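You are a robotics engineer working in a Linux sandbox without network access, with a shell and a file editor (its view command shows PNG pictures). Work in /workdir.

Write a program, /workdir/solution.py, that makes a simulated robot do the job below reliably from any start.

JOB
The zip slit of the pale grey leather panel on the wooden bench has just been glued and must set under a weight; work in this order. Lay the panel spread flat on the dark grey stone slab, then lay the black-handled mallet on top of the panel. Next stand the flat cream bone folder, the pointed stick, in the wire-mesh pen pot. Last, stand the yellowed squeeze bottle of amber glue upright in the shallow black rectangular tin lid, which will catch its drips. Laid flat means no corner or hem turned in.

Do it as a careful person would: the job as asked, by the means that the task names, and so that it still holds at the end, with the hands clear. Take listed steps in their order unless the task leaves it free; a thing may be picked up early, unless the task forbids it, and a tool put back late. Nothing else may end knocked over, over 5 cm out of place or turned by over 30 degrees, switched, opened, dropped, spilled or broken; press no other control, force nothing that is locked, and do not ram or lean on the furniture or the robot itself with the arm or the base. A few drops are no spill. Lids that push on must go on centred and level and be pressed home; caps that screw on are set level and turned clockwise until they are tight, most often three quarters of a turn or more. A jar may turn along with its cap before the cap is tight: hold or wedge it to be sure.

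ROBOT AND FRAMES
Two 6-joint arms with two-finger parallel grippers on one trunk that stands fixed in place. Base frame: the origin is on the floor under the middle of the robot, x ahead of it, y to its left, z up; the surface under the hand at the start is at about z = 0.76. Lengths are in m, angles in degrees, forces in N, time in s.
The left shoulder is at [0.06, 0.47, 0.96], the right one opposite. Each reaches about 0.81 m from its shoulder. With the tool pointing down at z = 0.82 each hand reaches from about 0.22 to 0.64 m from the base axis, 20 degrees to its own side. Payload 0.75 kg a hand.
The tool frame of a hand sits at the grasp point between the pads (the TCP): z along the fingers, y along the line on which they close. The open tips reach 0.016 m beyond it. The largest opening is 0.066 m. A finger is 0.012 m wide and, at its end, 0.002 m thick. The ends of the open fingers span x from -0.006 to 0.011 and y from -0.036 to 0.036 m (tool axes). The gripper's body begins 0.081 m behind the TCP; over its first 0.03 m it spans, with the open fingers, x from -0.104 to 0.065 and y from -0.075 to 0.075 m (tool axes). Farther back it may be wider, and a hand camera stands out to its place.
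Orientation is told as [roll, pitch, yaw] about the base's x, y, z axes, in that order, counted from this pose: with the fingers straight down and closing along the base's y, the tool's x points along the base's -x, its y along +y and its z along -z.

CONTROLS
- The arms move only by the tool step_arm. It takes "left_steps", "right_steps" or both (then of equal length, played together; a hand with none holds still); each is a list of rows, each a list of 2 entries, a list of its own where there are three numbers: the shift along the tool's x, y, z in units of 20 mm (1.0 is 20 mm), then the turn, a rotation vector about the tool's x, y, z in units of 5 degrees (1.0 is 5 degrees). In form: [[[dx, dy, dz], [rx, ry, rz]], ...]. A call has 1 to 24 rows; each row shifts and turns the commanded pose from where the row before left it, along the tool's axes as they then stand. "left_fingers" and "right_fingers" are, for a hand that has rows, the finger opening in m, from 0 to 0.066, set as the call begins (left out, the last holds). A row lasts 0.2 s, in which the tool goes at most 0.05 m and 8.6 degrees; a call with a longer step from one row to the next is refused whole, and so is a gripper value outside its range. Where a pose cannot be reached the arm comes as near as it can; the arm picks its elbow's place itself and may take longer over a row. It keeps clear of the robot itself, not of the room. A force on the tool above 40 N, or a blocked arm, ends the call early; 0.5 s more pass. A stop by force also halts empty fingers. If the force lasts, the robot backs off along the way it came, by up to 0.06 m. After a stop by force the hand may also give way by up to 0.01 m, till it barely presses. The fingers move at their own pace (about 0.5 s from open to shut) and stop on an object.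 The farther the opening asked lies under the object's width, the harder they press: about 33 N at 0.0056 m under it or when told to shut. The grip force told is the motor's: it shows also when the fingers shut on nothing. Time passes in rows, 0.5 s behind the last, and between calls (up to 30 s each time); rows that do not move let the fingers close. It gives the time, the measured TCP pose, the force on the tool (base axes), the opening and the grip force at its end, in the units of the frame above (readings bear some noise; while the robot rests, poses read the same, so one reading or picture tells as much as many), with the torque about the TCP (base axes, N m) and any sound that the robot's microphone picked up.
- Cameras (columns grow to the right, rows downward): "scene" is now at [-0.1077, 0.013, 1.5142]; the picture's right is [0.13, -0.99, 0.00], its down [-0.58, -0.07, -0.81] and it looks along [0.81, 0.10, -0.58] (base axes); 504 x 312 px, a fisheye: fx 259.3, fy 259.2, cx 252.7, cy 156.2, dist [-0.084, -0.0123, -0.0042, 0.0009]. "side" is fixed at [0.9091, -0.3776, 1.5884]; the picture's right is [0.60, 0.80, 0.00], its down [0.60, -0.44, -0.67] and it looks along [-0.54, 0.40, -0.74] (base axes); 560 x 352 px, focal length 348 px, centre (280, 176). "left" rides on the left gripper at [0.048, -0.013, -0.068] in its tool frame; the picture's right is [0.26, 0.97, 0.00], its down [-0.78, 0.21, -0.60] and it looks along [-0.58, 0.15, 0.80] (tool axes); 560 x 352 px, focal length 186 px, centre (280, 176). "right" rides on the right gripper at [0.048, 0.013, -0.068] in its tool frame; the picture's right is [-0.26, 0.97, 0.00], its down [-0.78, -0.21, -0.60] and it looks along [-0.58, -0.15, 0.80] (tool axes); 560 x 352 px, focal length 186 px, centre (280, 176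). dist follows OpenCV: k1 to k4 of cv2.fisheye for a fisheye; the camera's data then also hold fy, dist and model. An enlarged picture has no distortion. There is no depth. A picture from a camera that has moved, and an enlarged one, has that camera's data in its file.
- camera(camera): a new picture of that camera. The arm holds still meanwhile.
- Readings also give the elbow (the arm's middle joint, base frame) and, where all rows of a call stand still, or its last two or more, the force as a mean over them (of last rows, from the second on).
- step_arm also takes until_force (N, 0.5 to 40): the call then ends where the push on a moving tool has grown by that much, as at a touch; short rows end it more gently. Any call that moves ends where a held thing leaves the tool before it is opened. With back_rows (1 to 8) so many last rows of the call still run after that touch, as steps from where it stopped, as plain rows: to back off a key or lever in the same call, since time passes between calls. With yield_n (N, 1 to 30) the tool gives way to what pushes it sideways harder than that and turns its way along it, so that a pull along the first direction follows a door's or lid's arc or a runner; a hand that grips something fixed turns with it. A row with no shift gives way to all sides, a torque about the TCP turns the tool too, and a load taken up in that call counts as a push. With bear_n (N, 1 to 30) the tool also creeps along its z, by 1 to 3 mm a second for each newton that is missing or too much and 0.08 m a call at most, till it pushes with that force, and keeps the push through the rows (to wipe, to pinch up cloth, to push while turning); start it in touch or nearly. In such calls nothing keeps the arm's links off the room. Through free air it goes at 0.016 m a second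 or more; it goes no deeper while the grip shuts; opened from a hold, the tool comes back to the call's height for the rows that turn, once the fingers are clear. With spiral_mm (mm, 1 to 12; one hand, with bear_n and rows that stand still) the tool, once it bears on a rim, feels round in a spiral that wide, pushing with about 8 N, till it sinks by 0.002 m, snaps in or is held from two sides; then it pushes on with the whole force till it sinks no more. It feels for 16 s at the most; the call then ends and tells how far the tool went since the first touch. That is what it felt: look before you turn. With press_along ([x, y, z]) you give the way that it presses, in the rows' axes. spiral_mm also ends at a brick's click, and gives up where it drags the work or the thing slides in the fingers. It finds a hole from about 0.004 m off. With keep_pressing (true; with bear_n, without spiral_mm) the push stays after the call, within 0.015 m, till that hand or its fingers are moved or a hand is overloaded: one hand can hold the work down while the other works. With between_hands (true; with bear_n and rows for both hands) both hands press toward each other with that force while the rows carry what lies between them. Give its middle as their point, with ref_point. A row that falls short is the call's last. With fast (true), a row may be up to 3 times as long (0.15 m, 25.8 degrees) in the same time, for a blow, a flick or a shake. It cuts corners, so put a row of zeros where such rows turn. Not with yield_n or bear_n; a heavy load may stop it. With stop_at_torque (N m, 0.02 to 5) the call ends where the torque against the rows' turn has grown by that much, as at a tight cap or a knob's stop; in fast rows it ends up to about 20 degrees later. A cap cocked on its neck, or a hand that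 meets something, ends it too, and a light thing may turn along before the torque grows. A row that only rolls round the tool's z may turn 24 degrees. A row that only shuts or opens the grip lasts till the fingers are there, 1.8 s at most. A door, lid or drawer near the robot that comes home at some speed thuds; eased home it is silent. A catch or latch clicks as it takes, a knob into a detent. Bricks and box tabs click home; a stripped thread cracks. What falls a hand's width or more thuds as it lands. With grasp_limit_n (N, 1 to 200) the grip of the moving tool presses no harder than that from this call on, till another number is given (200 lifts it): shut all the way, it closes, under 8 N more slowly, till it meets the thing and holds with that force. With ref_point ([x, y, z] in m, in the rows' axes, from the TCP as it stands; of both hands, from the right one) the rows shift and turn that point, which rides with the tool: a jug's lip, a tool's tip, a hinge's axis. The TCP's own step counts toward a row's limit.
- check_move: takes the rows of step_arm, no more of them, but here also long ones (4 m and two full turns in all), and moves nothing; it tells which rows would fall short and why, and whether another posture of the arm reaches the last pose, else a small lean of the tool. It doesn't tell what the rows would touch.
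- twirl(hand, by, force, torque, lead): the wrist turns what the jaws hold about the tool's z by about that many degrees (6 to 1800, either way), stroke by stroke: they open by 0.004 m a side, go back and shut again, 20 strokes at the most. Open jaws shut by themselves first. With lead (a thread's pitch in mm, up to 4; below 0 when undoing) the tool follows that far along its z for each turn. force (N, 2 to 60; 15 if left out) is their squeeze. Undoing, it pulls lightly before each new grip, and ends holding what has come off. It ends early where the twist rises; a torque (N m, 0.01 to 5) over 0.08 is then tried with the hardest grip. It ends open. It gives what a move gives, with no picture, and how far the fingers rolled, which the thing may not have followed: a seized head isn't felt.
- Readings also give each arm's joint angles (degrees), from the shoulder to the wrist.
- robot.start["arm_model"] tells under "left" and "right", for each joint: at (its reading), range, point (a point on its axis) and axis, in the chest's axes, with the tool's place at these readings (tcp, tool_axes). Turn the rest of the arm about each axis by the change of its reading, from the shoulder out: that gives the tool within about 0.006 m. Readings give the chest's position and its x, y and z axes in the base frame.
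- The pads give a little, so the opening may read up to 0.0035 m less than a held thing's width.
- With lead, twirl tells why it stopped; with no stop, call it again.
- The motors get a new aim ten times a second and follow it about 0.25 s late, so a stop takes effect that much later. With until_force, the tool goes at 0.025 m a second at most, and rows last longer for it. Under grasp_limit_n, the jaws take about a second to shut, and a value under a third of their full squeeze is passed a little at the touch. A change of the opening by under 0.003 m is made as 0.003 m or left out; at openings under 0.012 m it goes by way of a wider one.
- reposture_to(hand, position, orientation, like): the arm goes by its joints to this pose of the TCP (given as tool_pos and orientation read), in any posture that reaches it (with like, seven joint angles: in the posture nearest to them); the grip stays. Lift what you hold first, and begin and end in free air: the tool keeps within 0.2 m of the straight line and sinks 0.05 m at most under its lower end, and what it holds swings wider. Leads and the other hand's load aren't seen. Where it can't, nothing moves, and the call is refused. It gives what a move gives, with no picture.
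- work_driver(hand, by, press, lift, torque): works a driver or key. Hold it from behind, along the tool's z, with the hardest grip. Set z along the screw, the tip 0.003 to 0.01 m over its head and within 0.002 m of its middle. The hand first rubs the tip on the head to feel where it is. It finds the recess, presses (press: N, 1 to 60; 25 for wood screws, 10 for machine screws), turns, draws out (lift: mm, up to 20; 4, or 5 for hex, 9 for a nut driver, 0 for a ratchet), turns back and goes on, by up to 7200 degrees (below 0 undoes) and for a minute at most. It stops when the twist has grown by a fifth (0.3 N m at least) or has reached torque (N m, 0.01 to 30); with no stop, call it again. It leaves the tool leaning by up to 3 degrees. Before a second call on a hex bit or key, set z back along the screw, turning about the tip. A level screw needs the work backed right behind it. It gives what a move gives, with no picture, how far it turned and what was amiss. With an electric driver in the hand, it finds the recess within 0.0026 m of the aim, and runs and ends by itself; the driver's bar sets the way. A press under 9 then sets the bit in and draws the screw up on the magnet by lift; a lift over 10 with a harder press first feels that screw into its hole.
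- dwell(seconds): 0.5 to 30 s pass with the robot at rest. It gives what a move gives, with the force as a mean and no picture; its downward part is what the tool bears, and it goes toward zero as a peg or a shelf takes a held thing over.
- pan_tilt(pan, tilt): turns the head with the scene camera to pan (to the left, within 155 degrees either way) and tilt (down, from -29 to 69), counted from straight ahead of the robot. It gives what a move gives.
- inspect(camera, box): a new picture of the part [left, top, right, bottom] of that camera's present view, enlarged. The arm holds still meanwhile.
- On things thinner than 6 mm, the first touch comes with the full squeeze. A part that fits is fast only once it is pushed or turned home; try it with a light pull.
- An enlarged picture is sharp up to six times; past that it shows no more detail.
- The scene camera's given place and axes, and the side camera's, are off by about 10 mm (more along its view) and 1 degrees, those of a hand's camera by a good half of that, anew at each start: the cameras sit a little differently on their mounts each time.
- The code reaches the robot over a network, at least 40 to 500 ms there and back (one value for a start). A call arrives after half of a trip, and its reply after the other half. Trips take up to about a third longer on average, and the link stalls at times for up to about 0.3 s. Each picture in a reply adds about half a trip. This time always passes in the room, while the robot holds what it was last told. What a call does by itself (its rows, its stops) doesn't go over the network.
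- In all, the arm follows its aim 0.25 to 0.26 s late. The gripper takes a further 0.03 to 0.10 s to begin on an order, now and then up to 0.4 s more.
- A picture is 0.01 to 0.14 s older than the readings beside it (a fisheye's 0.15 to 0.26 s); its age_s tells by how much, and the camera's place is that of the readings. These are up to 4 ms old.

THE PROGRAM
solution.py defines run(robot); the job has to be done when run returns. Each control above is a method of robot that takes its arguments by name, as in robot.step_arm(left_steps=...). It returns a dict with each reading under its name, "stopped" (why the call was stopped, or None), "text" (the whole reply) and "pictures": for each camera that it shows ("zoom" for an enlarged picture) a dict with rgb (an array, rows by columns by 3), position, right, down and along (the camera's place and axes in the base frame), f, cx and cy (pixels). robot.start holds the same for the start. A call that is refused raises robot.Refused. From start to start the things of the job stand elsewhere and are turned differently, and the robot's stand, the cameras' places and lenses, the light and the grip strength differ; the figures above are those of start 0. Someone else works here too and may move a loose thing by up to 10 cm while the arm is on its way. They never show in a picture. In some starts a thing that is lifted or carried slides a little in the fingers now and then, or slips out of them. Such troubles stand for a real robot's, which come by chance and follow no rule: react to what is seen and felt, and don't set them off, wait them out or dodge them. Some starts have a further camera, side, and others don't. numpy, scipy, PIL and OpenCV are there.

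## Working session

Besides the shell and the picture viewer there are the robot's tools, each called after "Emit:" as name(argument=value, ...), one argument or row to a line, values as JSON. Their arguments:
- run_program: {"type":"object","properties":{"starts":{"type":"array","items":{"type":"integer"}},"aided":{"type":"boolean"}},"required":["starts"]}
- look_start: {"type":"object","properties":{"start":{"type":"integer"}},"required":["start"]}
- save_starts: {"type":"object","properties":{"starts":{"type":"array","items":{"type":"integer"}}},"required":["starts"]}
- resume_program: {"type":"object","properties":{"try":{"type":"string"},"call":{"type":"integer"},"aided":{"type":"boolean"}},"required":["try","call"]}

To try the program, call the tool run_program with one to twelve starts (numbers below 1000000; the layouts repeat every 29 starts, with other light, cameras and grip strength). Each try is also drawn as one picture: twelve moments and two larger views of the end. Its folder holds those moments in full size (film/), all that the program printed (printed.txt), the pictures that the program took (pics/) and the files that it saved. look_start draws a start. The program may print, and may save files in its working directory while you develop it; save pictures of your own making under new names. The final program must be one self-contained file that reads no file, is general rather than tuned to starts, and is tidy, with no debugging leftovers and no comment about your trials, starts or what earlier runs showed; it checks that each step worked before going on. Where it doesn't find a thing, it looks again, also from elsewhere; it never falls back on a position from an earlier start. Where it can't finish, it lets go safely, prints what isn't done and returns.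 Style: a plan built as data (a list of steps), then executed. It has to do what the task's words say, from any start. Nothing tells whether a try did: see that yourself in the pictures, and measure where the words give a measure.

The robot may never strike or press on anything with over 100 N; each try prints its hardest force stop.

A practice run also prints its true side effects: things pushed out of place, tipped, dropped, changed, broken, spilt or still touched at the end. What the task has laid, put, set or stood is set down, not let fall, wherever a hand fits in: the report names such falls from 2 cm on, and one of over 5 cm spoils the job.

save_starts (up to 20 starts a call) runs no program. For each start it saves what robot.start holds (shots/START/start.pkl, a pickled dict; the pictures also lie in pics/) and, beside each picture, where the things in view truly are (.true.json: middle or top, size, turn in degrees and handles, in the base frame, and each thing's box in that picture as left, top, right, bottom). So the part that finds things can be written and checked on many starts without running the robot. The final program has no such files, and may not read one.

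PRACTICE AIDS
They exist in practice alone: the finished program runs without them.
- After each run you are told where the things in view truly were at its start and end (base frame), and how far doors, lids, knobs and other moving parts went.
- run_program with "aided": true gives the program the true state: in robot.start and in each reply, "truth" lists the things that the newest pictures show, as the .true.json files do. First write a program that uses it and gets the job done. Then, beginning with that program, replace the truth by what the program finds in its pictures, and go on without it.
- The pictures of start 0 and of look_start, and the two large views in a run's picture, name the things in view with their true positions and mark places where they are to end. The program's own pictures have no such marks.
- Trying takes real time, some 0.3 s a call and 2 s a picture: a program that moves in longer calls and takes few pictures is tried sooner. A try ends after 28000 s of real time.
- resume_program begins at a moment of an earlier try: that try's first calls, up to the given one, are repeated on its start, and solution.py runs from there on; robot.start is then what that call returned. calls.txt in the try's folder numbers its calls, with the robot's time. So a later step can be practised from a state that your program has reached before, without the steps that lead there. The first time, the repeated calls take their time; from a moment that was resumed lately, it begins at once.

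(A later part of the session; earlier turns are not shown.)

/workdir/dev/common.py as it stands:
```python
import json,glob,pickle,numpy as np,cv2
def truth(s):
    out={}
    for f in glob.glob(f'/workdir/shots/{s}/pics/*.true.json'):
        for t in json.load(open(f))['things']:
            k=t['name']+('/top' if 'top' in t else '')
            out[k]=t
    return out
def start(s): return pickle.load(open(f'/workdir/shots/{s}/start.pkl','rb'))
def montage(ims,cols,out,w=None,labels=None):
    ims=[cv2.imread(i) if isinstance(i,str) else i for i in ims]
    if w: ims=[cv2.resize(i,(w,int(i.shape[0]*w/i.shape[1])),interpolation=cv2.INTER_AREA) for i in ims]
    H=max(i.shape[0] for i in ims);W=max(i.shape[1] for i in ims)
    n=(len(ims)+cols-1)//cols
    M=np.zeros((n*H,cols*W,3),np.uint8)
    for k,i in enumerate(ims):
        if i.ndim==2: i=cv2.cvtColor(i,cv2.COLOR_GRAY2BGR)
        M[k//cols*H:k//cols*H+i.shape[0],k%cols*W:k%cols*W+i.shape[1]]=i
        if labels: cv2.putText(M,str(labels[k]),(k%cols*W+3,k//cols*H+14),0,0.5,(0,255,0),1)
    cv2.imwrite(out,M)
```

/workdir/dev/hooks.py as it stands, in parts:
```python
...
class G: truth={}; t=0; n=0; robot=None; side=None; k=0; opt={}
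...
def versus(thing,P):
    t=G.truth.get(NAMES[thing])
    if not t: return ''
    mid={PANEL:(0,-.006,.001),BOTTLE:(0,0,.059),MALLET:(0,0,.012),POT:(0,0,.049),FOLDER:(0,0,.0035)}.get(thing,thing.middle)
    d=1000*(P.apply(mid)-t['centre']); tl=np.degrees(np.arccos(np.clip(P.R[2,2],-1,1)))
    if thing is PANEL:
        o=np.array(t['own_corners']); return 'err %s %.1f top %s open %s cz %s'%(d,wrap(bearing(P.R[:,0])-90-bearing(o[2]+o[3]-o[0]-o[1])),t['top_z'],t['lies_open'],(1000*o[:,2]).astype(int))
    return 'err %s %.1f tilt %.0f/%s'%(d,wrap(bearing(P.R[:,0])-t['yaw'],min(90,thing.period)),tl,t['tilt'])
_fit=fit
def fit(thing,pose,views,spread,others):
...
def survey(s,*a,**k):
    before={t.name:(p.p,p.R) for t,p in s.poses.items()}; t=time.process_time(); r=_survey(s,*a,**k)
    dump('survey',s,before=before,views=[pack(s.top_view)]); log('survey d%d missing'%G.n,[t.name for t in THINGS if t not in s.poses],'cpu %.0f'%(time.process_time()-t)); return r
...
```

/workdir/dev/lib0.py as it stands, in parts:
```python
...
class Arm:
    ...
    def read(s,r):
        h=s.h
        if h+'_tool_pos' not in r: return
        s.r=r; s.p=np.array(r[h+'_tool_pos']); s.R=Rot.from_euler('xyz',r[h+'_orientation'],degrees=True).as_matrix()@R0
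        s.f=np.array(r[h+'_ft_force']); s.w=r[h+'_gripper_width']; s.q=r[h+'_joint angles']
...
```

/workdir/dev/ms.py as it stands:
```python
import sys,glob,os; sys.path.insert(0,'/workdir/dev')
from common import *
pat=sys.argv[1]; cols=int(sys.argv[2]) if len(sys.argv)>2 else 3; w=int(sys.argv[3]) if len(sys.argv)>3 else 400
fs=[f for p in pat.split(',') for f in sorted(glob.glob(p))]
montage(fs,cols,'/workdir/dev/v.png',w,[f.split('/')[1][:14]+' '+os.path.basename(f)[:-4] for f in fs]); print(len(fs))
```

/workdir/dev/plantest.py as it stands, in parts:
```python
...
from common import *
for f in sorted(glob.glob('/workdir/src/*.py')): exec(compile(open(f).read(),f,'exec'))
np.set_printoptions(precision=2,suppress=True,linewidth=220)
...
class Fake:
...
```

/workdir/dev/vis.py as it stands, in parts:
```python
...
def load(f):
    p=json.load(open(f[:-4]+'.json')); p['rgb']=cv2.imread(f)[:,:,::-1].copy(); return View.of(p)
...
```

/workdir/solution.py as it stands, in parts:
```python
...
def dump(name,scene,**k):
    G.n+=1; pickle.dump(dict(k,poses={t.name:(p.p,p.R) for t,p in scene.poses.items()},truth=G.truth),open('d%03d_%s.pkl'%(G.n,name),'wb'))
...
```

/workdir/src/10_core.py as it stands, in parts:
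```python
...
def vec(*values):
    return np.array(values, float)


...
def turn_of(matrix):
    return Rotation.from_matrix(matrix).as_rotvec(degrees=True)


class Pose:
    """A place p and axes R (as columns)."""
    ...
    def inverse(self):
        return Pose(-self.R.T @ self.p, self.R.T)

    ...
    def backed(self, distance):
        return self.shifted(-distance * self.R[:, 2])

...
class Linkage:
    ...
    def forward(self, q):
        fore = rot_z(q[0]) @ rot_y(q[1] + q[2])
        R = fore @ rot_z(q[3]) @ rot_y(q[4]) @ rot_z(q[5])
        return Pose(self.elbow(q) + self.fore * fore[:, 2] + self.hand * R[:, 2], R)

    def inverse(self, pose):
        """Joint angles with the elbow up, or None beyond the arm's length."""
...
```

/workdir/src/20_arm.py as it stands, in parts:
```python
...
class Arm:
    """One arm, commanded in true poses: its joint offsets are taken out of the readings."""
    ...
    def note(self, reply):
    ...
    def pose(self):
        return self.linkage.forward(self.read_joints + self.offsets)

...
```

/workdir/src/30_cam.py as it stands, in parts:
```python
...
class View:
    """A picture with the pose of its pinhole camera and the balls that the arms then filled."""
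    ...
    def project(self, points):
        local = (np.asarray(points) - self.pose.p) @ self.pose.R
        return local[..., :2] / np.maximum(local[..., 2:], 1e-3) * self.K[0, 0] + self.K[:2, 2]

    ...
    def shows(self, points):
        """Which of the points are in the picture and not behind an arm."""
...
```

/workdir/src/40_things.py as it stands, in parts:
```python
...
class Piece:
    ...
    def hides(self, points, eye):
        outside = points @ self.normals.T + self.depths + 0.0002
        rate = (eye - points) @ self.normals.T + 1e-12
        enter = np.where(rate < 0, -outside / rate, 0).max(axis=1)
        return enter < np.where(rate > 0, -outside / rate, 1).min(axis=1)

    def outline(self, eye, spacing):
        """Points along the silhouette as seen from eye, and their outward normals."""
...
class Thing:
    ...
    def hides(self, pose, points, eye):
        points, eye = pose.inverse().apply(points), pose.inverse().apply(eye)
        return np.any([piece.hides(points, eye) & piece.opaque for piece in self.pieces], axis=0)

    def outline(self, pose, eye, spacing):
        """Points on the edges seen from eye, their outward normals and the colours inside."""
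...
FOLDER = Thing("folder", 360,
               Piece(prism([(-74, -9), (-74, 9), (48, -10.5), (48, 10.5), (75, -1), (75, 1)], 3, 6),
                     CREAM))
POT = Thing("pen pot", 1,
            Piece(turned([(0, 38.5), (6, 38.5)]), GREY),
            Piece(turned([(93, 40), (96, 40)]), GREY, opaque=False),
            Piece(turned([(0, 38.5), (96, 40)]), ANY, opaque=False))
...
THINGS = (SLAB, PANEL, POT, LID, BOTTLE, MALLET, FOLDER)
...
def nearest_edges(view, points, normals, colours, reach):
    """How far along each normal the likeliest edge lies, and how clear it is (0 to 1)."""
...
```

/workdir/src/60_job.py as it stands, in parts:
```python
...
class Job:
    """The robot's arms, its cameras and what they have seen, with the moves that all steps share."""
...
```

```bash
cd /workdir; cut -c1-170 runs/012_start11/log.txt | head -120
```

```text
5 cal [ 0.6  4.8  7.4 -0.1 -0.1 -0.6] [ 1.1 -0.1 -0.2 -3.6  0.1 -0.9] [ 1.5  0.3 -0.3 -4.3 -0.7 -5.5]
5 survey d1 missing [] cpu 11
5 STEP bring the panel onto the slab
22    mv 19 r [ 295.9 -190.2  828.2] F[2. 2. 5.] w40.0 off [-1.8 -0.2  0.7] 1.0
22   fit#8 panel 2  0.98 [ 324. -272.  760.] 100 err [-0.5 -3.6  0. ] 0.6 top 0.763 open 1.0 cz [761 762 761 761]
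24    mv 2 r [ 295.3 -190.3  807.8] F[-5. -3.  5.] w40.0 off [-2.1 -0.5 -1.7] 0.7
24   fit#9 panel 2  0.96 [ 324. -272.  760.] 100 err [-0.5 -3.7 -0. ] 0.7 top 0.763 open 1.0 cz [761 762 761 761]
26    mv 2 r [ 300.6 -189.   791.5] F[-1. -0.  5.] w40.0 off [3.2 1.  2. ] 0.3
27    mv 3 r [ 297.7 -190.3  782.2] F[4. 1. 5.] w40.0 off [ 0.3 -0.4 -0.3] 0.3
28    mv 2 r [ 297.8 -190.7  779.2] F[2. 0. 6.] w40.0 off [ 0.4 -0.7  0.7] 0.3
39   fingers r [ 298.5 -188.4  776.9] F[ -8. -12.  21.] w40.3 -> r [ 300.3 -186.5  776.7] F[-4. -6. 21.] w5.3
42    mv 7 r [ 291.1 -197.5  839.1] F[-1. -1. -8.] w1.9 off [ -6.3  -7.5 -20.9] 3.0
45    mv 13 r [358.8 -55.1 870.3] F[-11. -12.  -1.] w1.9 off [ 4.7  1.9 13.2] 1.2
48    mv 8 r [341.3  32.1 842. ] F[-11. -18.   0.] w1.9 off [-2.2 -0.2 -0.2] 0.4
50    mv 5 r [340.4  63.6 828.2] F[-13. -22.  -0.] w1.9 off [0.5 1.5 1.1] 0.2
51    mv 3 r [339.6  63.4 815.8] F[3. 3. 5.] w1.9 off [-0.3  1.3  4.6] 0.3
53   fingers r [339.6  63.4 815.8] F[3. 3. 5.] w1.9 -> r [339.6  62.6 813.9] F[2. 3. 4.] w40.0
55    mv 3 r [336.8  51.6 831.6] F[13. 23. -4.] w40.0 off [ -4.3  -0.2 -24.4] 1.9
59    mv 19 r [ 250.7 -508.7 1050.6] F[ 3.  1. -4.] w40.0 off [ 0.7 -8.7  0.6] 3.1
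59   fit#10 slab 1  0.86 [362. -18. 760.] 7 err [ 1.6 -2.9  0.3] -0.2 tilt 0/0
59   fit#11 panel 1  0.00 [ 314. -284.  760.] 96 err [ -44.3 -272.7  -31. ] -1.2 top 0.801 open 1.0 cz [791 792 791 791]
59   fit#17 panel 1  0.86 [356. -15. 790.] 99 err [-2.  -3.1 -1. ] 1.4 top 0.801 open 1.0 cz [791 792 791 791]
59 survey d11 missing [] cpu 4
59 STEP -> True
59 STEP lay the panel flat in the middle of the slab
59 STEP -> True
59 STEP lay the mallet on the panel
71    mv 23 r [ 638.7 -206.3  830.8] F[3. 1. 4.] w30.1 off [1.2 1.6 2. ] 1.0
71   fit#18 mallet 2  0.95 [ 687. -240.  760.] 125 err [ 1.2 -1.5 -0. ] -0.4 tilt 0/2
72    mv 2 r [ 639.4 -204.8  808.8] F[-10.  -3.   3.] w30.1 off [-2.9 -0.2 -3.5] 0.6
72   fit#19 mallet 2  0.94 [ 687. -240.  760.] 124 err [ 1.2 -1.5 -0. ] -0.6 tilt 0/2
74    mv 2 r [ 648.2 -200.9  792. ] F[-22.  -8.   3.] w30.1 off [-0.9 -1.  -2. ] 0.4
75    mv 2 r [ 653.8 -199.6  786.8] F[-24.  -9.   3.] w30.1 off [ 2.1 -1.6  0. ] 0.2
76    mv 3 r [ 655.5 -197.9  782.7] F[-24. -11.   4.] w30.1 off [ 2.4 -0.8 -0.4] 0.3
78   fingers r [ 655.5 -197.9  782.7] F[-24. -11.   4.] w30.1 -> r [ 655.5 -197.8  782.5] F[-20.  -8.   3.] w13.3
80    mv 4 r [ 647.2 -200.9  783.1] F[ 2. -0. -9.] w13.3 off [ -5.9  -3.8 -29.9] 2.8
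82    mv 4 r [ 651.2 -196.6  808.3] F[ 27.  10. -10.] w13.3 off [-1.9  0.6 -4.8] 0.7
82   fit#20 mallet 2 held 0.90 [ 684. -236.  783.] 127 err [ 2.3  0.7 -3.7] 1.6 tilt 3/2
88    mv 22 r [359.9  -6.  863.9] F[ -8. -20.  -3.] w13.3 off [ 3.6 -1.7 18.8] 3.1
88   fit#21 panel 2  0.76 [360. -14. 790.] 97 err [ 1.5 -2.4 -1. ] -0.2 top 0.801 open 1.0 cz [791 792 791 791]
88   fit#22 mallet 2 held 0.96 [346. -57. 841.] 74 err [ 1.2 -3.6 -0.6] 4.1 tilt 9/5
91    mv 5 r [361.9  -3.  824.7] F[-12. -22.  -2.] w13.3 off [-2.9  2.7 -0.2] 0.3
92    mv 2 r [366.   -3.8 822. ] F[-1.  1.  2.] w13.3 off [1.2 1.8 4.1] 0.6
93    ! stopped in row 3 (right hand): the force on the tool changed by as much as was asked; the commanded pose now lies on the row's line, as far along as the tool got
93    touch r [365.9  -5.3 816.9] F[-10. -20.  -3.] w13.3 off [ 1.1  0.4 12.1]
95    ! stopped in row 3 (right hand): the force on the tool changed by as much as was asked; the commanded pose now lies on the row's line, as far along as the tool got
95    touch r [366.3  -4.1 816.1] F[-2. -6. -1.] w13.3 off [ 1.6  1.6 11.2]
96    ! stopped in row 2 (right hand): the force on the tool changed by as much as was asked; the commanded pose now lies on the row's line, as far along as the tool got
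96    touch r [365.6  -3.5 817.7] F[ -7. -14.  -0.] w13.3 off [ 0.9  2.1 12.8]
98   fingers r [365.6  -3.5 817.7] F[ -7. -14.  -0.] w13.3 -> r [366.2  -3.4 818. ] F[ -8. -17.   0.] w30.4
99    mv 3 r [352.3   2.3 841.6] F[-2. -6. -5.] w30.4 off [  1.1  -3.8 -13.9] 1.4
103    mv 18 r [ 248.  -502.9 1047.5] F[7. 1. 1.] w30.4 off [-2.  -2.9 -2.5] 2.7
103   fit#24 panel 1  0.90 [359. -15. 790.] 96 err [ 0.8 -2.8 -0. ] -0.9 top 0.801 open 1.0 cz [791 791 791 791]
103   fit#28 mallet 1  0.98 [344. -54. 792.] 64 err [ 1.  -2.6  1. ] 0.1 tilt 0/2
103 survey d24 missing [] cpu 1
103 STEP -> True
103 STEP stand the bone folder in the pen pot
110    mv 14 l [262.7 155.6 829.5] F[ 1. -1.  5.] w34.1 off [0.7 1.2 3.5] 0.6
110   fit#30 folder 2  0.99 [318. 164. 760.] 8 err [ 2.1 -1.4  0.5] 0.1 tilt 0/0
112    mv 2 l [261.2 156.7 808.2] F[-0. -4.  6.] w34.1 off [-1.5  0.9  0.2] 0.2
112   fit#31 folder 2  0.96 [318. 164. 760.] 8 err [ 2.  -1.1  0.5] -0.0 tilt 0/0
113    mv 2 l [262.4 155.4 786.5] F[-2.  1.  6.] w34.1 off [-0.2 -0.7 -1.5] 0.4
114    mv 2 l [262.8 155.1 780.3] F[ 1. -4.  5.] w34.1 off [ 0.3 -1.1  0.3] 0.6
116    mv 3 l [263.5 157.2 776.5] F[-4.  8.  7.] w33.8 off [1.  1.  0.5] 0.3
118   fingers l [263.5 157.2 776.5] F[-4.  8.  7.] w33.8 -> l [263.2 158.5 776.4] F[-1.  5. 10.] w17.7
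119    mv 4 l [258.2 164.3 789.1] F[  0.   3. -10.] w17.4 off [ -4.4   8.1 -16.9] 2.1
121    mv 3 l [262.3 156.4 805.4] F[ -1.   3. -10.] w17.4 off [-0.3  0.3 -0.6] 0.4
121   fit#32 folder 2 held 0.97 [332. 165. 797.] 10 err [16.7 -0.7  7.8] 1.8 tilt 11/0
130    mv 33 l [ 511.3  254.9 1027.5] F[3. 1. 5.] w17.4 off [-1.8 -2.9 15. ] 2.3
130   fit#33 pen pot 2  0.90 [498. 280. 760.] -2 err [-1.7 -2.9  0. ] 0.4 tilt 0/0
130   fit#34 folder 2 held 0.59 [512. 254. 969.] 105 err [ 0.  -3.9  0.1] 2.1 tilt 75/75
135    mv 15 l [505.5 232.9 915.3] F[-12.   4.   3.] w17.4 off [-1.5  2.8 -0.8] 1.7
136    mv 2 l [506.3 230.2 909.2] F[-14.   3.   3.] w17.4 off [-0.7  0.1  0. ] 0.4
138    ! stopped in row 6 (left hand): the force on the tool changed by as much as was asked; the commanded pose now lies on the row's line, as far along as the tool got
138    touch l [509.  230.  898.8] F[ 0. -1. -1.] w17.4 off [ 2.  -0.1  2.7]
140   fingers l [509.  230.  898.8] F[ 0. -1. -1.] w17.4 -> l [508.8 230.  898.7] F[ 0. -1. -2.] w34.4
142    mv 4 l [496.1 269.9 917.6] F[14. -3. -7.] w34.4 off [-0.7 -3.4 -5.7] 0.6
147    mv 20 l [ 249.1  501.9 1055.4] F[10. -0.  7.] w34.4 off [-0.9  1.9  5.4] 1.0
147   fit#37 pen pot 1  0.97 [504. 269. 760.] 0 err [5.4 0.1 0. ] 0.2 tilt 0/0
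147   fit#41 folder 1  0.22 [572. 277. 758.] 85 err [ 70.2  20.  -67.9] -8.4 tilt 73/55
147   fit#42 folder 1  0.68 [737. 635. 760.] 113 err [235.9 375.  -63.5] 20.3 tilt 0/55
147 survey d37 missing [] cpu 2
147   fit#45 pen pot 1  0.97 [504. 269. 760.] -0 err [5.3 0.1 0. ] -0.1 tilt 0/0
147   fit#49 folder 1  0.71 [735. 640. 760.] 112 err [234.1 379.6 -63.5] 19.1 tilt 0/55
147 survey d38 missing [] cpu 1
147   fit#52 pen pot 1  0.97 [504. 269. 760.] 0 err [5.3 0.1 0. ] 0.1 tilt 0/0
147   fit#56 folder 1  0.68 [737. 635. 760.] 113 err [235.7 374.9 -63.5] 20.4 tilt 0/55
147 survey d39 missing [] cpu 1
147   fit#59 pen pot 1  0.97 [504. 269. 760.] 0 err [5.3 0.1 0. ] 0.2 tilt 0/0
147   fit#63 folder 1  0.70 [736. 638. 760.] 112 err [234.7 378.4 -63.5] 19.1 tilt 0/55
147 survey d40 missing [] cpu 1
147   fit#66 pen pot 1  0.97 [504. 269. 760.] -0 err [5.3 0.1 0. ] -0.1 tilt 0/0
147   fit#70 folder 1  0.68 [737. 634. 760.] 114 err [236.  374.4 -63.5] 20.6 tilt 0/55
147 survey d41 missing [] cpu 1
147   fit#73 pen pot 1  0.97 [504. 269. 760.] -0 err [5.3 0.1 0. ] -0.1 tilt 0/0
147   fit#77 folder 1  0.71 [736. 637. 760.] 113 err [235.2 377.  -63.5] 19.6 tilt 0/55
147 survey d42 missing [] cpu 1
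147 STEP -> False
147 wall 341.1654667854309 cpu 34.937920602
```

```bash
cd /workdir && sed -n '/STEP lay the mallet/,$p' runs/012_start25/log.txt | cut -c1-150 | head -22; python3 dev/ms.py 'runs/012_start11/s[0-9]*.png' 5 340
```

```text
109 STEP lay the mallet on the panel
118    mv 18 r [ 673.  -268.   837.3] F[5. 2. 5.] w29.6 off [ 2.1 -3.9  8.5] 0.7
118   fit#27 mallet 2  0.92 [ 691. -311.  760.] 87 err [ 5.4  8.5 -0. ] 0.6 tilt 0/2
121    mv 3 r [ 673.9 -264.7  807.5] F[-23.  -7.   4.] w29.6 off [-3.7 -2.9 -5.1] 0.8
121   fit#28 mallet 2  0.94 [ 691. -310.  760.] 86 err [ 5.4  8.5 -0. ] 0.4 tilt 0/2
123    mv 2 r [ 685.9 -257.9  796.1] F[-27.  -8.   4.] w29.6 off [0.  0.9 1.5] 0.2
124    mv 3 r [ 689.  -256.1  786.9] F[-26.  -9.   3.] w29.6 off [-0.1  1.5 -0.5] 0.2
126    mv 2 r [ 690.3 -255.3  784.5] F[-28.  -9.   4.] w29.6 off [-0.5  1.7  0.7] 0.1
128   fingers r [ 690.3 -255.3  784.5] F[-28.  -9.   4.] w29.6 -> r [ 690.3 -255.3  784.2] F[-22.  -6.   4.] w13.3
130    mv 4 r [ 684.5 -257.8  784.3] F[ 7.  3. -8.] w13.3 off [ -6.3  -0.7 -29.5] 2.1
132    mv 4 r [ 686.4 -259.8  800.6] F[ 11.   4. -12.] w13.3 off [ -4.4  -2.7 -13.3] 2.0
132   fit#29 mallet 2 held 0.77 [ 689. -315.  776.] 87 err [ 5.2  8.2 -1.7] 1.3 tilt 2/1
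135    ! stopped in row 3 (right hand): the force on the tool passed its limit at 40 N (the readings are from after the stop); the commanded pose is n
135    mv 24 r [ 682.7 -261.9  802.6] F[ 2. -0.  0.] w13.3 off [ 288.9 -255.9  -43.2] 5.8
137   fingers r [ 682.7 -261.9  802.6] F[ 2. -0.  0.] w13.3 -> r [ 682.8 -261.8  803.3] F[-20.  -6.   1.] w45.2
142    mv 18 r [ 251.1 -503.9 1043.2] F[10. -1.  4.] w45.2 off [ 1.1 -3.9 -6.8] 1.6
142   fit#31 panel 1  0.85 [397. -15. 790.] 92 err [-4.5  4.5  0. ] 2.1 top 0.802 open 1.0 cz [791 792 791 791]
142   fit#35 mallet 1  0.90 [ 685. -317.  760.] 86 err [ 5.9  8.6 -0. ] -0.0 tilt 0/2
142 survey d23 missing [] cpu 1
152    mv 17 r [ 660.8 -258.3  833.3] F[3. 2. 6.] w30.4 off [-4.1  2.6  4.6] 0.5
152   fit#37 mallet 2  0.90 [ 684. -318.  760.] 87 err [ 5.3  8.  -0. ] 0.5 tilt 0/2
154    mv 2 r [ 667.  -263.2  806.2] F[-24.  -8.   3.] w30.4 off [-4.1 -1.2 -6.1] 1.0
21
```

View /workdir/dev/v.png

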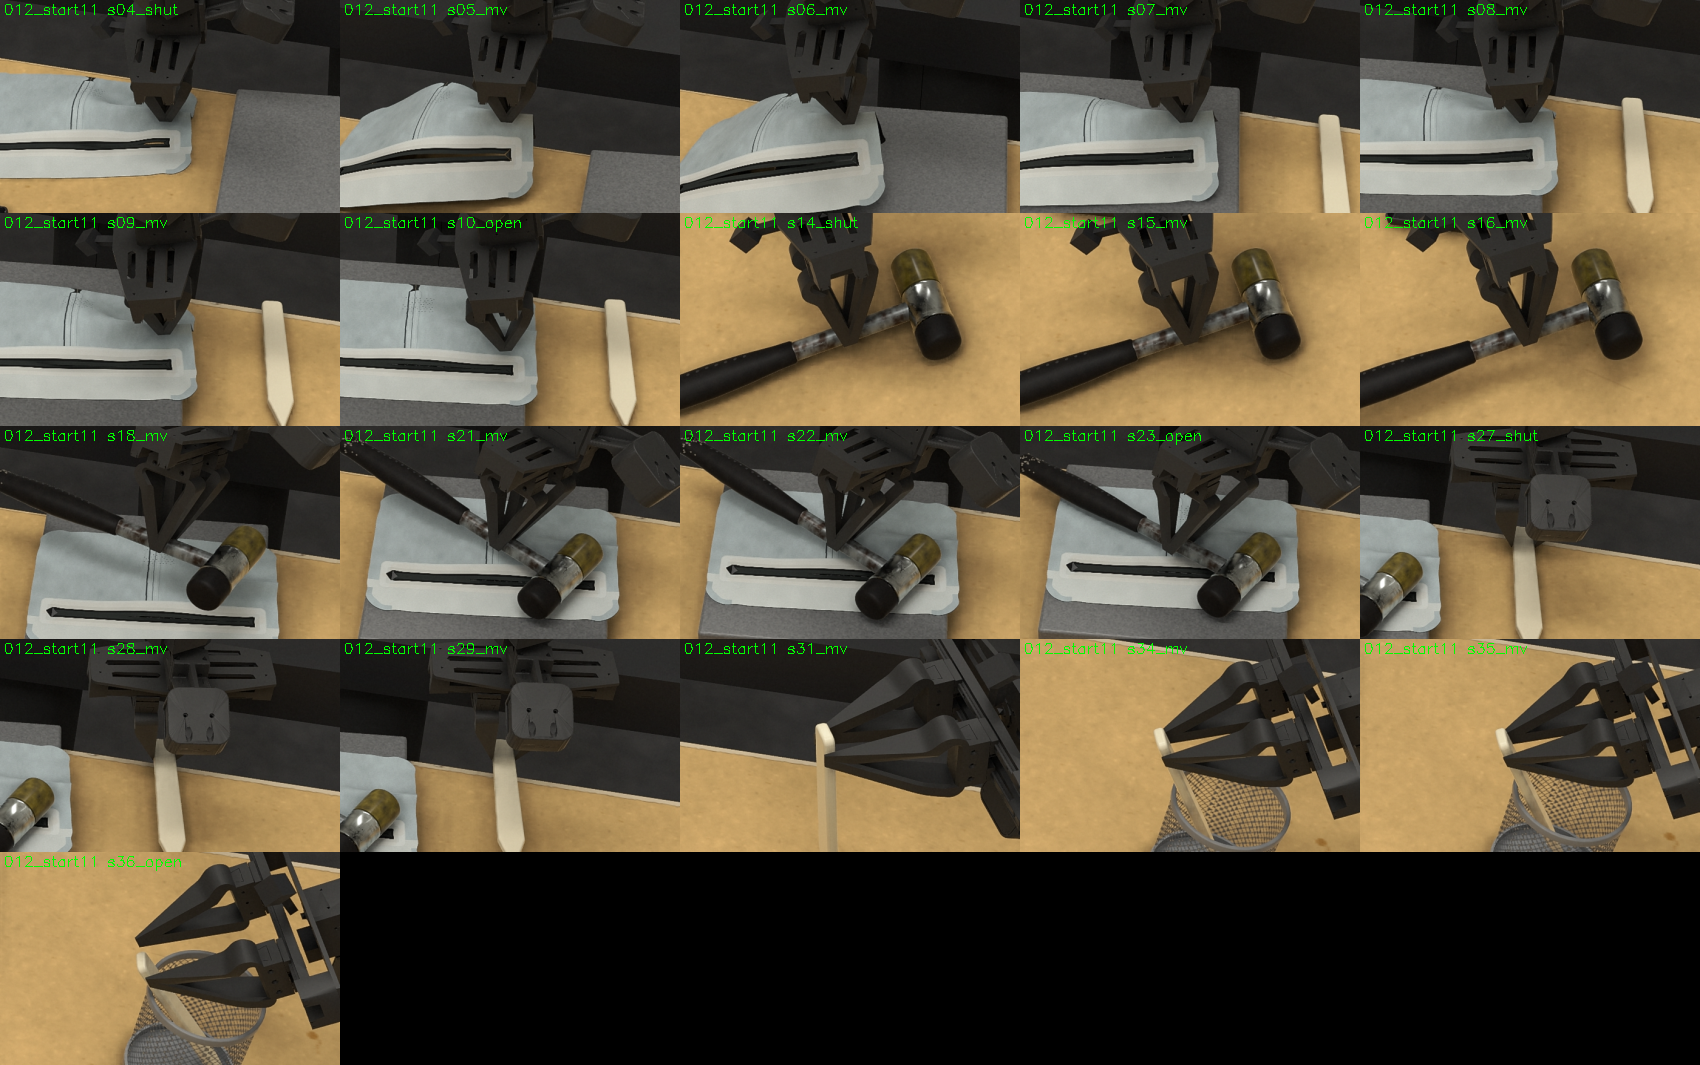

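```bash
cd /workdir && cat > dev/exp10.py <<'E'
import pickle
def run(robot):
    arms=[Arm(robot,'left'),Arm(robot,'right')]; D=[]
    cmd=[a.read for a in arms]
    def go(qs,n):
        k={}
        for i,a in enumerate(arms):
            rows=[]
            for q in np.linspace(a.linkage.inverse(cmd[i]),qs[i],n+1)[1:]:
                P=a.linkage.forward(q); c=cmd[i].inverse()*P; rows.append([(c.p/.02).tolist(),(turn_of(c.R)/5).tolist()]); cmd[i]=P
            k[a.side+'_steps']=rows
        r=robot.step_arm(**k)
        for i,a in enumerate(arms):
            a.note(r)
            if r['stopped']: cmd[i]=a.read
            D.append((i,a.linkage.inverse(cmd[i]),a.read_joints,a.force,np.array(r[a.side+'_ft_torque']),r['stopped']))
    for base in ([-25,5,95,0,75,0],[-25,35,60,0,60,0]):
        b=[vec(*base)*(a.sign,1,1,1,1,1) for a in arms]; go(b,20)
        for j in range(6):
            for d in (-8,-4,0):
                go([x+np.eye(6)[j]*d for x in b],4)
    pickle.dump(D,open('D.pkl','wb'))
E
cat src/10_core.py src/20_arm.py dev/exp10.py > solution.py; head -c 600 runs/012_start11/calls.txt
```

```text
1 1.4 s pan_tilt
2 2.5 s dwell
3 2.6 s camera
4 5.3 s step_arm
5 5.5 s inspect
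6 5.7 s inspect
7 5.9 s inspect
8 6.1 s inspect
9 6.3 s inspect
10 6.5 s inspect
11 6.7 s inspect
12 6.9 s inspect
13 22.3 s step_arm
14 22.4 s inspect
15 22.6 s camera
16 23.9 s step_arm
17 24.1 s inspect
18 24.3 s camera
19 25.5 s step_arm
20 26.7 s step_arm
21 27.8 s step_arm
22 28.6 s step_arm
23 29.5 s step_arm
24 30.3 s step_arm
25 31.2 s step_arm
26 32.0 s step_arm
27 32.9 s step_arm
28 39.3 s step_arm
29 39.5 s inspect
30 41.7 s step_arm
31 41.9 s inspect
32 45.2 s step_arm
33 45.4 s inspect
34 47.7 s step_a
```

Emit:
run_program(
  starts=[11,25],
  aided=true,
)

```text
start 11: the program ran to its end; ended at 62 s after 38 calls; force stops 0; side effects: none; picture: runs/013_start11/film.png
truly, at the start (base frame, m): bag panel in work middle [0.33, -0.267, 0.761], its own corners [[0.241, -0.184, 0.761], [0.272, -0.373, 0.762], [0.403, -0.352, 0.761], [0.372, -0.163, 0.761]], 100% lying open; granite slab top [0.36, -0.015, 0.789], turned -83.0 degrees; two-faced mallet middle [0.686, -0.239, 0.772], turned 35.0 degrees; blunt bone folder middle [0.316, 0.165, 0.763], turned 8.0 degrees; pen pot top [0.5, 0.283, 0.764], turned 132.0 degrees; used glue bottle middle [0.579, 0.033, 0.819], turned -105.0 degrees; ink pad lid top [0.5, -0.32, 0.764], turned 5.0 degrees; granite slab middle [0.36, -0.015, 0.775], turned -83.0 degrees; nozzle cap of the used glue bottle middle [0.579, 0.033, 0.898], turned -105.0 degrees; pen pot middle [0.5, 0.283, 0.809], turned 132.0 degrees; lift-off lid of the ink pad middle [0.5, -0.32, 0.765], turned 5.0 degrees
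truly, at the end (base frame, m): bag panel in work middle [0.33, -0.267, 0.761], its own corners [[0.241, -0.184, 0.761], [0.272, -0.373, 0.762], [0.403, -0.352, 0.761], [0.372, -0.163, 0.761]], 100% lying open; granite slab top [0.36, -0.015, 0.789], turned -83.0 degrees; two-faced mallet middle [0.686, -0.239, 0.772], turned 35.0 degrees; blunt bone folder middle [0.316, 0.165, 0.763], turned 8.0 degrees; pen pot top [0.5, 0.283, 0.764], turned 132.0 degrees; used glue bottle middle [0.579, 0.033, 0.819], turned -105.0 degrees; ink pad lid top [0.5, -0.32, 0.764], turned 5.0 degrees; nozzle cap of the used glue bottle middle [0.579, 0.033, 0.898], turned -105.0 degrees; pen pot middle [0.5, 0.283, 0.809], turned 132.0 degrees; pad of work tickets middle [0.68, 0.235, 0.763], turned -84.0 degrees; lift-off lid of the ink pad middle [0.5, -0.32, 0.765], turned 5.0 degrees; pencil middle [0.63, 0.41, 0.764], turned -80.0 degrees; rubber stamp middle [0.72, 0.41, 0.799], turned -85.0 degrees; ink pad middle [0.804, 0.41, 0.767], turned -90.0 degrees; granite slab middle [0.36, -0.015, 0.775], turned -83.0 degrees

start 25: the program ran to its end; ended at 69 s after 38 calls; force stops 0; side effects: none; picture: runs/013_start25/film.png
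truly, at the start (base frame, m): bag panel in work middle [0.33, -0.267, 0.761], its own corners [[0.241, -0.184, 0.761], [0.272, -0.373, 0.762], [0.403, -0.352, 0.761], [0.372, -0.163, 0.761]], 100% lying open; granite slab top [0.4, -0.02, 0.789], turned -90.0 degrees; two-faced mallet middle [0.686, -0.319, 0.772], turned -4.0 degrees; blunt bone folder middle [0.351, 0.203, 0.763], turned 136.0 degrees; pen pot top [0.573, 0.151, 0.764], turned 112.0 degrees; used glue bottle middle [0.563, 0.018, 0.819], turned 52.0 degrees; ink pad lid top [0.456, -0.296, 0.764], turned 82.0 degrees; nozzle cap of the used glue bottle middle [0.563, 0.018, 0.898], turned 52.0 degrees; granite slab middle [0.4, -0.02, 0.775], turned -90.0 degrees; lift-off lid of the ink pad middle [0.456, -0.296, 0.765], turned 82.0 degrees; pen pot middle [0.573, 0.151, 0.809], turned 112.0 degrees
truly, at the end (base frame, m): bag panel in work middle [0.33, -0.267, 0.761], its own corners [[0.241, -0.184, 0.761], [0.272, -0.373, 0.762], [0.403, -0.352, 0.761], [0.372, -0.163, 0.761]], 100% lying open; granite slab top [0.4, -0.02, 0.789], turned -90.0 degrees; two-faced mallet middle [0.686, -0.319, 0.772], turned -4.0 degrees; blunt bone folder middle [0.351, 0.203, 0.763], turned 136.0 degrees; pen pot top [0.573, 0.151, 0.764], turned 112.0 degrees; used glue bottle middle [0.563, 0.018, 0.819], turned 52.0 degrees; ink pad lid top [0.456, -0.296, 0.764], turned 82.0 degrees; pen pot middle [0.573, 0.151, 0.809], turned 112.0 degrees; pad of work tickets middle [0.68, 0.235, 0.763], turned -84.0 degrees; nozzle cap of the used glue bottle middle [0.563, 0.018, 0.898], turned 52.0 degrees; lift-off lid of the ink pad middle [0.456, -0.296, 0.765], turned 82.0 degrees; pencil middle [0.63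, 0.41, 0.764], turned -80.0 degrees; rubber stamp middle [0.72, 0.41, 0.799], turned -85.0 degrees; ink pad middle [0.804, 0.41, 0.767], turned -90.0 degrees; granite slab middle [0.4, -0.02, 0.775], turned -90.0 degrees
```

```bash
cd /workdir && cat > /tmp/d.py <<'E'
import sys; sys.argv=['x','[]']
exec(open('/workdir/dev/plantest.py').read())
def jac(L,q):
    P=L.forward(q); J=[]
    for j in range(6):
        Q=L.forward(q+np.eye(6)[j]*.01); J.append(np.r_[(Q.p-P.p)/np.radians(.01),turn_of(Q.R@P.R.T)/.01])
    return np.array(J)
for s in (11,25):
    arms=Job(Fake(start(s))).arms; D=pickle.load(open(glob.glob(f'runs/013_start{s}/D.pkl')[0],'rb'))
    for i in (0,1):
        E=[d for d in D if d[0]==i]; lag=np.array([d[1]-d[2] for d in E]); tau=np.array([jac(arms[i].linkage,d[2])@np.r_[d[3],d[4]] for d in E])
        print(s,i,any(d[5] for d in E))
        for j in range(6):
            k=[1+3*j,2+3*j,3+3*j,20+3*j,21+3*j,22+3*j]; c=np.polyfit(lag[:,j],tau[:,j],1)
            print('  ',j,lag[k,j],tau[k,j],c,'%.3f'%np.std(np.polyval(c,lag[:,j])-tau[:,j]))
E
python3 /tmp/d.py
```

```text
11 0 False
   0 [-0.47 -0.14  0.04 -0.19  0.01  0.04] [ 0.57  0.01 -0.57 -0.14 -0.3  -0.28] [-0.66 -0.19] 0.265
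   1 [-1.02  0.95  0.78 -1.47  0.72  0.25] [ 1.52 -0.97 -1.02  0.67  0.58  3.09] [-0.8   0.18] 1.533
   2 [-1.22 -0.13  0.07 -0.87 -0.35  0.32] [ 4.57 -3.   -2.76  6.33  0.84 -2.97] [-4.36 -0.42] 2.816
   3 [0.19 0.67 0.55 0.19 0.83 0.96] [ 0.15 -0.1   0.06  0.15 -0.08 -0.04] [-0.26  0.13] 0.089
   4 [-0.42  0.45  0.86 -0.2   0.29  0.2 ] [ 1.96  1.38 -1.33  1.46  2.45  4.19] [-2.78  1.16] 1.937
   5 [-0.6   0.01 -0.25 -0.5  -0.02  0.41] [ 0.06 -0.02 -0.04  0.02 -0.08 -0.08] [-0.07 -0.02] 0.039
11 1 False
   0 [-0.25  0.36  0.28  0.08  0.4   0.19] [ 0.6  -0.32 -0.46  0.48 -0.15 -0.06] [-0.15 -0.03] 0.358
   1 [-1.08  0.64  0.42 -2.3   0.41  0.35] [ 2.41  0.03  0.75  3.19 -2.17 -0.34] [-1.03 -0.2 ] 1.495
   2 [-0.65  0.49  0.79 -1.56 -0.43 -0.85] [ 4.25 -1.05 -1.81  4.82 -1.91 -3.36] [-2.33  0.  ] 2.374
   3 [-0.86 -0.38 -0.22 -0.89 -0.38 -0.08] [-0.05  0.04 -0.4   0.03 -0.2  -0.21] [-0.26 -0.15] 0.139
   4 [-0.41  0.47  0.47 -0.48  0.61  0.2 ] [-0.27  0.3  -0.47  0.02 -1.52  3.75] [-0.51  0.42] 1.583
   5 [-0.16  0.44  0.23 -0.    0.62  0.58] [ 0.01 -0.05 -0.04 -0.01 -0.01 -0.01] [-0.02 -0.01] 0.032
25 0 False
   0 [-0.33 -0.09 -0.15 -0.32 -0.07 -0.22] [-0.23 -0.26 -0.18  0.03 -0.57 -0.27] [-0.24 -0.01] 0.329
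   1 [-1.12  0.98  0.69 -1.88  0.96  0.67] [ 1.85 -2.21  0.39  1.69 -1.97  1.41] [-1.1  -0.07] 1.463
   2 [-0.61  0.93  0.09 -0.68 -0.26  0.52] [ 5.11 -2.15 -2.98  6.61 -3.46 -2.6 ] [-4.39 -0.57] 2.437
   3 [0.41 0.6  0.75 0.46 0.76 0.72] [-0.07 -0.12 -0.01  0.25  0.07  0.03] [ 0.07 -0.05] 0.114
   4 [-0.16  0.33  0.57 -0.15  0.38  0.45] [ 0.24  0.48  0.05  1.47 -0.56  1.47] [0.77 0.34] 1.770
   5 [-0.44 -0.24 -0.71 -0.74  0.28 -0.08] [ 0.   -0.03  0.02  0.09 -0.06 -0.06] [-0.09 -0.03] 0.031
25 1 False
   0 [-0.08  0.24  0.22 -0.07  0.15  0.08] [ 0.38 -0.53 -0.29  0.04 -0.58 -0.54] [-2.09 -0.05] 0.321
   1 [-1.15  1.03  0.73 -1.88  0.39  0.16] [ 0.88 -1.61 -0.21  4.91  2.59  2.17] [-1.27  0.44] 1.610
   2 [-0.56 -0.03  0.09 -1.84 -0.01  0.39] [ 4.47 -2.59 -2.53  4.9  -3.21 -3.01] [-3.81  0.22] 2.686
   3 [-0.21  0.05  0.31 -0.22  0.14 -0.24] [ 0.34 -0.14 -0.04  0.1   0.06  0.08] [-0.27 -0.03] 0.135
   4 [-0.58  0.32  0.55 -0.32  0.07  0.5 ] [ 1.45  0.34 -0.11  3.77  3.53  1.47] [-1.82  0.91] 1.905
   5 [-0.19 -0.17  0.46 -0.27  0.18  0.17] [ 0.04 -0.01 -0.   -0.03 -0.06 -0.06] [-0.05 -0.  ] 0.031
```

```bash
cd /workdir && cat > /tmp/d.py <<'E'
import sys; sys.argv=['x','[]']
exec(open('/workdir/dev/plantest.py').read())
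def jac(L,q):
    P=L.forward(q).backed(L.hand); return np.array([(L.forward(q+np.eye(6)[j]*.01).backed(L.hand).p-P.p)/np.radians(.01) for j in range(3)])
for s in (11,25):
    arms=Job(Fake(start(s))).arms; D=pickle.load(open(glob.glob(f'runs/013_start{s}/D.pkl')[0],'rb'))
    for i in (0,1):
        E=[d for d in D if d[0]==i]; lag=np.array([d[1]-d[2] for d in E]); tau=np.array([jac(arms[i].linkage,d[2])@d[3] for d in E])
        for j in range(3):
            k=[1+3*j,2+3*j,3+3*j,20+3*j,21+3*j,22+3*j]; c=np.polyfit(lag[:,j],tau[:,j],1)
            print('  ',j,lag[k,j],tau[k,j],c,'%.3f'%np.std(np.polyval(c,lag[:,j])-tau[:,j]))
        if s==25 and i==1:
            for d,l,t in list(zip(E,lag,tau))[19:]: print(d[1].round(),l,t,d[3],d[4])
E
python3 /tmp/d.py
```

```text
   0 [-0.47 -0.14  0.04 -0.19  0.01  0.04] [ 0.52 -0.03 -0.48 -0.1  -0.28 -0.24] [-0.59 -0.16] 0.244
   1 [-1.02  0.95  0.78 -1.47  0.72  0.25] [ 2.84 -1.81 -1.82  3.82 -1.72 -1.48] [-2.34 -0.49] 0.800
   2 [-1.22 -0.13  0.07 -0.87 -0.35  0.32] [ 1.83 -2.11 -1.5   1.86  0.33 -1.52] [-1.86 -0.45] 1.143
   0 [-0.25  0.36  0.28  0.08  0.4   0.19] [ 0.58 -0.28 -0.41  0.39 -0.14 -0.08] [-0.22 -0.02] 0.300
   1 [-1.08  0.64  0.42 -2.3   0.41  0.35] [ 2.66 -0.95 -1.17  4.06 -2.08 -1.37] [-1.98 -0.53] 0.687
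   2 [-0.65  0.49  0.79 -1.56 -0.43 -0.85] [ 1.84 -0.91 -1.04  1.76 -0.94 -1.36] [-0.95 -0.22] 1.086
   0 [-0.33 -0.09 -0.15 -0.32 -0.07 -0.22] [-0.22 -0.25 -0.17  0.03 -0.49 -0.18] [-0.2  0. ] 0.294
   1 [-1.12  0.98  0.69 -1.88  0.96  0.67] [ 3.2  -2.29 -1.53  4.83 -1.97 -1.65] [-2.51 -0.21] 0.607
   2 [-0.61  0.93  0.09 -0.68 -0.26  0.52] [ 2.45 -1.37 -2.31  1.98 -1.81 -1.41] [-1.73 -0.44] 1.157
   0 [-0.08  0.24  0.22 -0.07  0.15  0.08] [ 0.36 -0.53 -0.3   0.1  -0.54 -0.46] [-2.09 -0.05] 0.286
   1 [-1.15  1.03  0.73 -1.88  0.39  0.16] [ 2.84 -1.95 -1.73  4.48 -1.91 -2.29] [-2.29 -0.28] 0.709
   2 [-0.56 -0.03  0.09 -1.84 -0.01  0.39] [ 1.66 -1.88 -1.84  2.14 -1.38 -1.25] [-1.61 -0.06] 1.097
[25. 35. 60. -0. 60.  0.] [-0.01  0.33 -0.07 -0.27 -0.86  0.21] [ 0.11 -1.85  1.86] [-20.   -9.1  -4.4] [-0.21  0.32 -0.01]
[17. 35. 60.  0. 60.  0.] [-0.07  0.15  0.13 -0.25 -0.18  0.15] [ 0.1  -0.69 -1.31] [6.5 2.2 3.8] [ 0.1  -0.3  -0.07]
[21. 35. 60. -0. 60.  0.] [ 0.15  0.17 -0.68 -0.16  0.3  -0.05] [-0.54 -1.21 -0.87] [ 1.6 -0.5  2.8] [-0.07  0.37  0.05]
[25. 35. 60. -0. 60.  0.] [ 0.08  0.2  -0.49  0.12 -0.02 -0.08] [-0.46 -2.13  0.62] [-12.1  -6.6  -0.8] [0.   0.11 0.  ]
[25. 27. 60. -0. 60.  0.] [ 0.07 -1.88 -0.68 -0.21 -0.04 -0.09] [0.01 4.48 2.61] [ 0.6  0.3 -8.7] [ 0.06 -0.34 -0.04]
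[25. 31. 60. -0. 60.  0.] [-0.01  0.39 -0.22  0.06 -0.27 -0.12] [-0.89 -1.91  2.11] [-20.7 -11.6  -6.7] [ 0.12 -0.26  0.05]
[25. 35. 60. -0. 60.  0.] [-0.11  0.16 -0.18  0.22  0.03 -0.3 ] [-0.27 -2.29  1.93] [-21.8 -10.8  -4.3] [ 0.19 -0.25 -0.04]
[25. 35. 52.  0. 60.  0.] [-0.11  0.04 -1.84  0.08  0.4  -0.31] [0.15 0.9  2.14] [-12.4  -5.5  -7.4] [ 0.19 -0.26  0.01]
[25. 35. 56. -0. 60.  0.] [-0.09  0.14 -0.01 -0.07  0.36 -0.22] [ 0.43 -1.09 -1.38] [5.1 3.3 4.5] [ 0.13 -0.32 -0.02]
[25. 35. 60. -0. 60.  0.] [-0.09  0.15  0.39 -0.09 -0.14 -0.22] [ 0.11 -0.76 -1.25] [5.5 2.8 3.7] [ 0.06 -0.33  0.  ]
[25. 35. 60. -8. 60.  0.] [-0.1   0.2  -0.29 -0.22 -0.04 -0.05] [ 0.16 -1.73 -0.5 ] [-3.5 -1.3  2. ] [ 0.07  0.05 -0.03]
[25. 35. 60. -4. 60.  0.] [-0.09  0.16 -0.56  0.14  0.17 -0.07] [ 0.34 -1.03  0.39] [-6.9 -2.5 -0.6] [-0.09  0.02 -0.02]
[25. 35. 60. -0. 60.  0.] [-0.08  0.14 -0.63 -0.24  0.49  0.14] [ 0.4  -0.3  -0.71] [3.3 2.4 2. ] [-0.1   0.07 -0.01]
[25. 35. 60. -0. 52.  0.] [-0.05  0.1  -0.58 -0.59 -0.32  0.32] [ 0.47 -1.33  1.65] [-16.7  -6.8  -3.8] [-0.21  0.26 -0.02]
[25. 35. 60. -0. 56.  0.] [ 0.03  0.12 -0.48 -0.44  0.07  0.36] [ 0.58 -1.24  1.89] [-18.1  -7.2  -4.5] [ 0.08 -0.3   0.  ]
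[25. 35. 60. -0. 60.  0.] [ 0.03  0.12 -0.32 -0.05  0.5   0.33] [-0.28 -1.19  0.59] [-8.4 -4.5 -1.1] [ 0.18 -0.29  0.04]
[25. 35. 60. -0. 60. -8.] [ 0.02  0.04 -0.03 -0.15 -0.2  -0.27] [-0.15 -1.47  2.25] [-21.  -10.1  -5.5] [ 0.06 -0.29  0.  ]
[25. 35. 60. -0. 60. -4.] [ 0.04 -0.    0.07 -0.15  0.1   0.18] [-0.12 -0.97 -0.09] [-3.1 -1.7  0.6] [ 0.11 -0.21  0.07]
[25. 35. 60. -0. 60.  0.] [ 0.    0.11 -0.58  0.02  0.47  0.17] [-0.23 -0.69  0.9 ] [-8.6 -4.5 -2.1] [ 0.09 -0.33  0.04]
```

```bash
cd /workdir && cat > dev/dd.py <<'E'
import sys,time,os; sys.path.insert(0,'/workdir/dev')
from common import *
for f in sorted(glob.glob('/workdir/src/*.py')): exec(compile(open(f).read(),f,'exec'))
_h=open('/workdir/dev/hooks.py').read(); exec(_h[:_h.index('_fit=fit')])
BY={t.name:t for t in THINGS}
def unpack(d):
    v=View(cv2.imdecode(d['rgb'],1),Pose(*d['pose']),d['K'][0,0],d['K'][:2,2]); v.arm_balls=d['balls']; return v
def read(f):
    d=pickle.load(open(f,'rb')); d['views']=[unpack(v) for v in d['views']]; G.truth=d['truth']
    for k in ('poses','before'):
        if k in d: d[k]={BY[n]:Pose(*p) for n,p in d[k].items()}
    for k in ('guess','tool'):
        if k in d: d[k]=Pose(*d[k])
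    if 'thing' in d: d['thing']=BY[d['thing']]
    return d
def detail(v,t,P,size=400,others={},dots=True,zoom=1.15):
    pts,n,c=t.outline(P,v.pose.p,0.003); sh=v.shows(pts)
    for o,pl in others.items():
        if o is not t: sh&=~o.hides(pl,pts,v.pose.p)
    off,cl=nearest_edges(v,pts,n,c,0.0025)
    u=v.project(pts); H,W=v.rgb.shape[:2]; uc=np.clip(u,0,[W,H]); m=(uc.min(0)+uc.max(0))/2; k=size/((uc.max(0)-uc.min(0)).max()*zoom+10)
    A=np.array([[k,0,size/2-k*m[0]],[0,k,size/2-k*m[1]]])
    im=cv2.warpAffine((255*(np.clip(v.rgb,0,255)/255)**0.8)[:,:,::-1].astype(np.uint8),A,(size,size),flags=cv2.INTER_CUBIC)
    if dots:
      for q,w,s in zip(u,cl,sh): cv2.circle(im,tuple(int(round(x*16)) for x in np.clip(A@[*q,1],-999,9999)),14,((0,255,0) if w>.4 else (0,0,255)) if s else (255,0,0),-1,cv2.LINE_AA,4)
    return im
E
cat > /tmp/d.py <<'E'
exec(open('/workdir/dev/dd.py').read())
ims=[]
for s in (11,25,4):
    d=read(sorted(glob.glob(f'runs/012_start{s}/d*survey.pkl'))[-1]); ims.append(detail(d['views'][0],POT,d['poses'][POT],330,dots=False,zoom=1.7)[::-1,::-1])
    for f in sorted(glob.glob(f'runs/012_start{s}/d*folder.pkl'))[-2:]:
        d=read(f); ims+=[detail(v,FOLDER,d['guess'],330) for v in d['views']]; print(versus(FOLDER,d['guess']))
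montage(ims,5,'dev/v.png')
E
python3 /tmp/d.py
```

```text
err [ 1.7 -1.6 -0.3] 0.1 tilt 0/0
err [ -1.6   8.2 -12.1] 10.8 tilt 85/75
err [-2.9  3.9 -0.4] 0.6 tilt 0/0
err [-2.1  8.7  2.1] 0.9 tilt 74/73
err [-0.1 -0.9  0.1] -0.1 tilt 0/0
err [-0.5  2.3  3.8] 0.5 tilt 74/74
```

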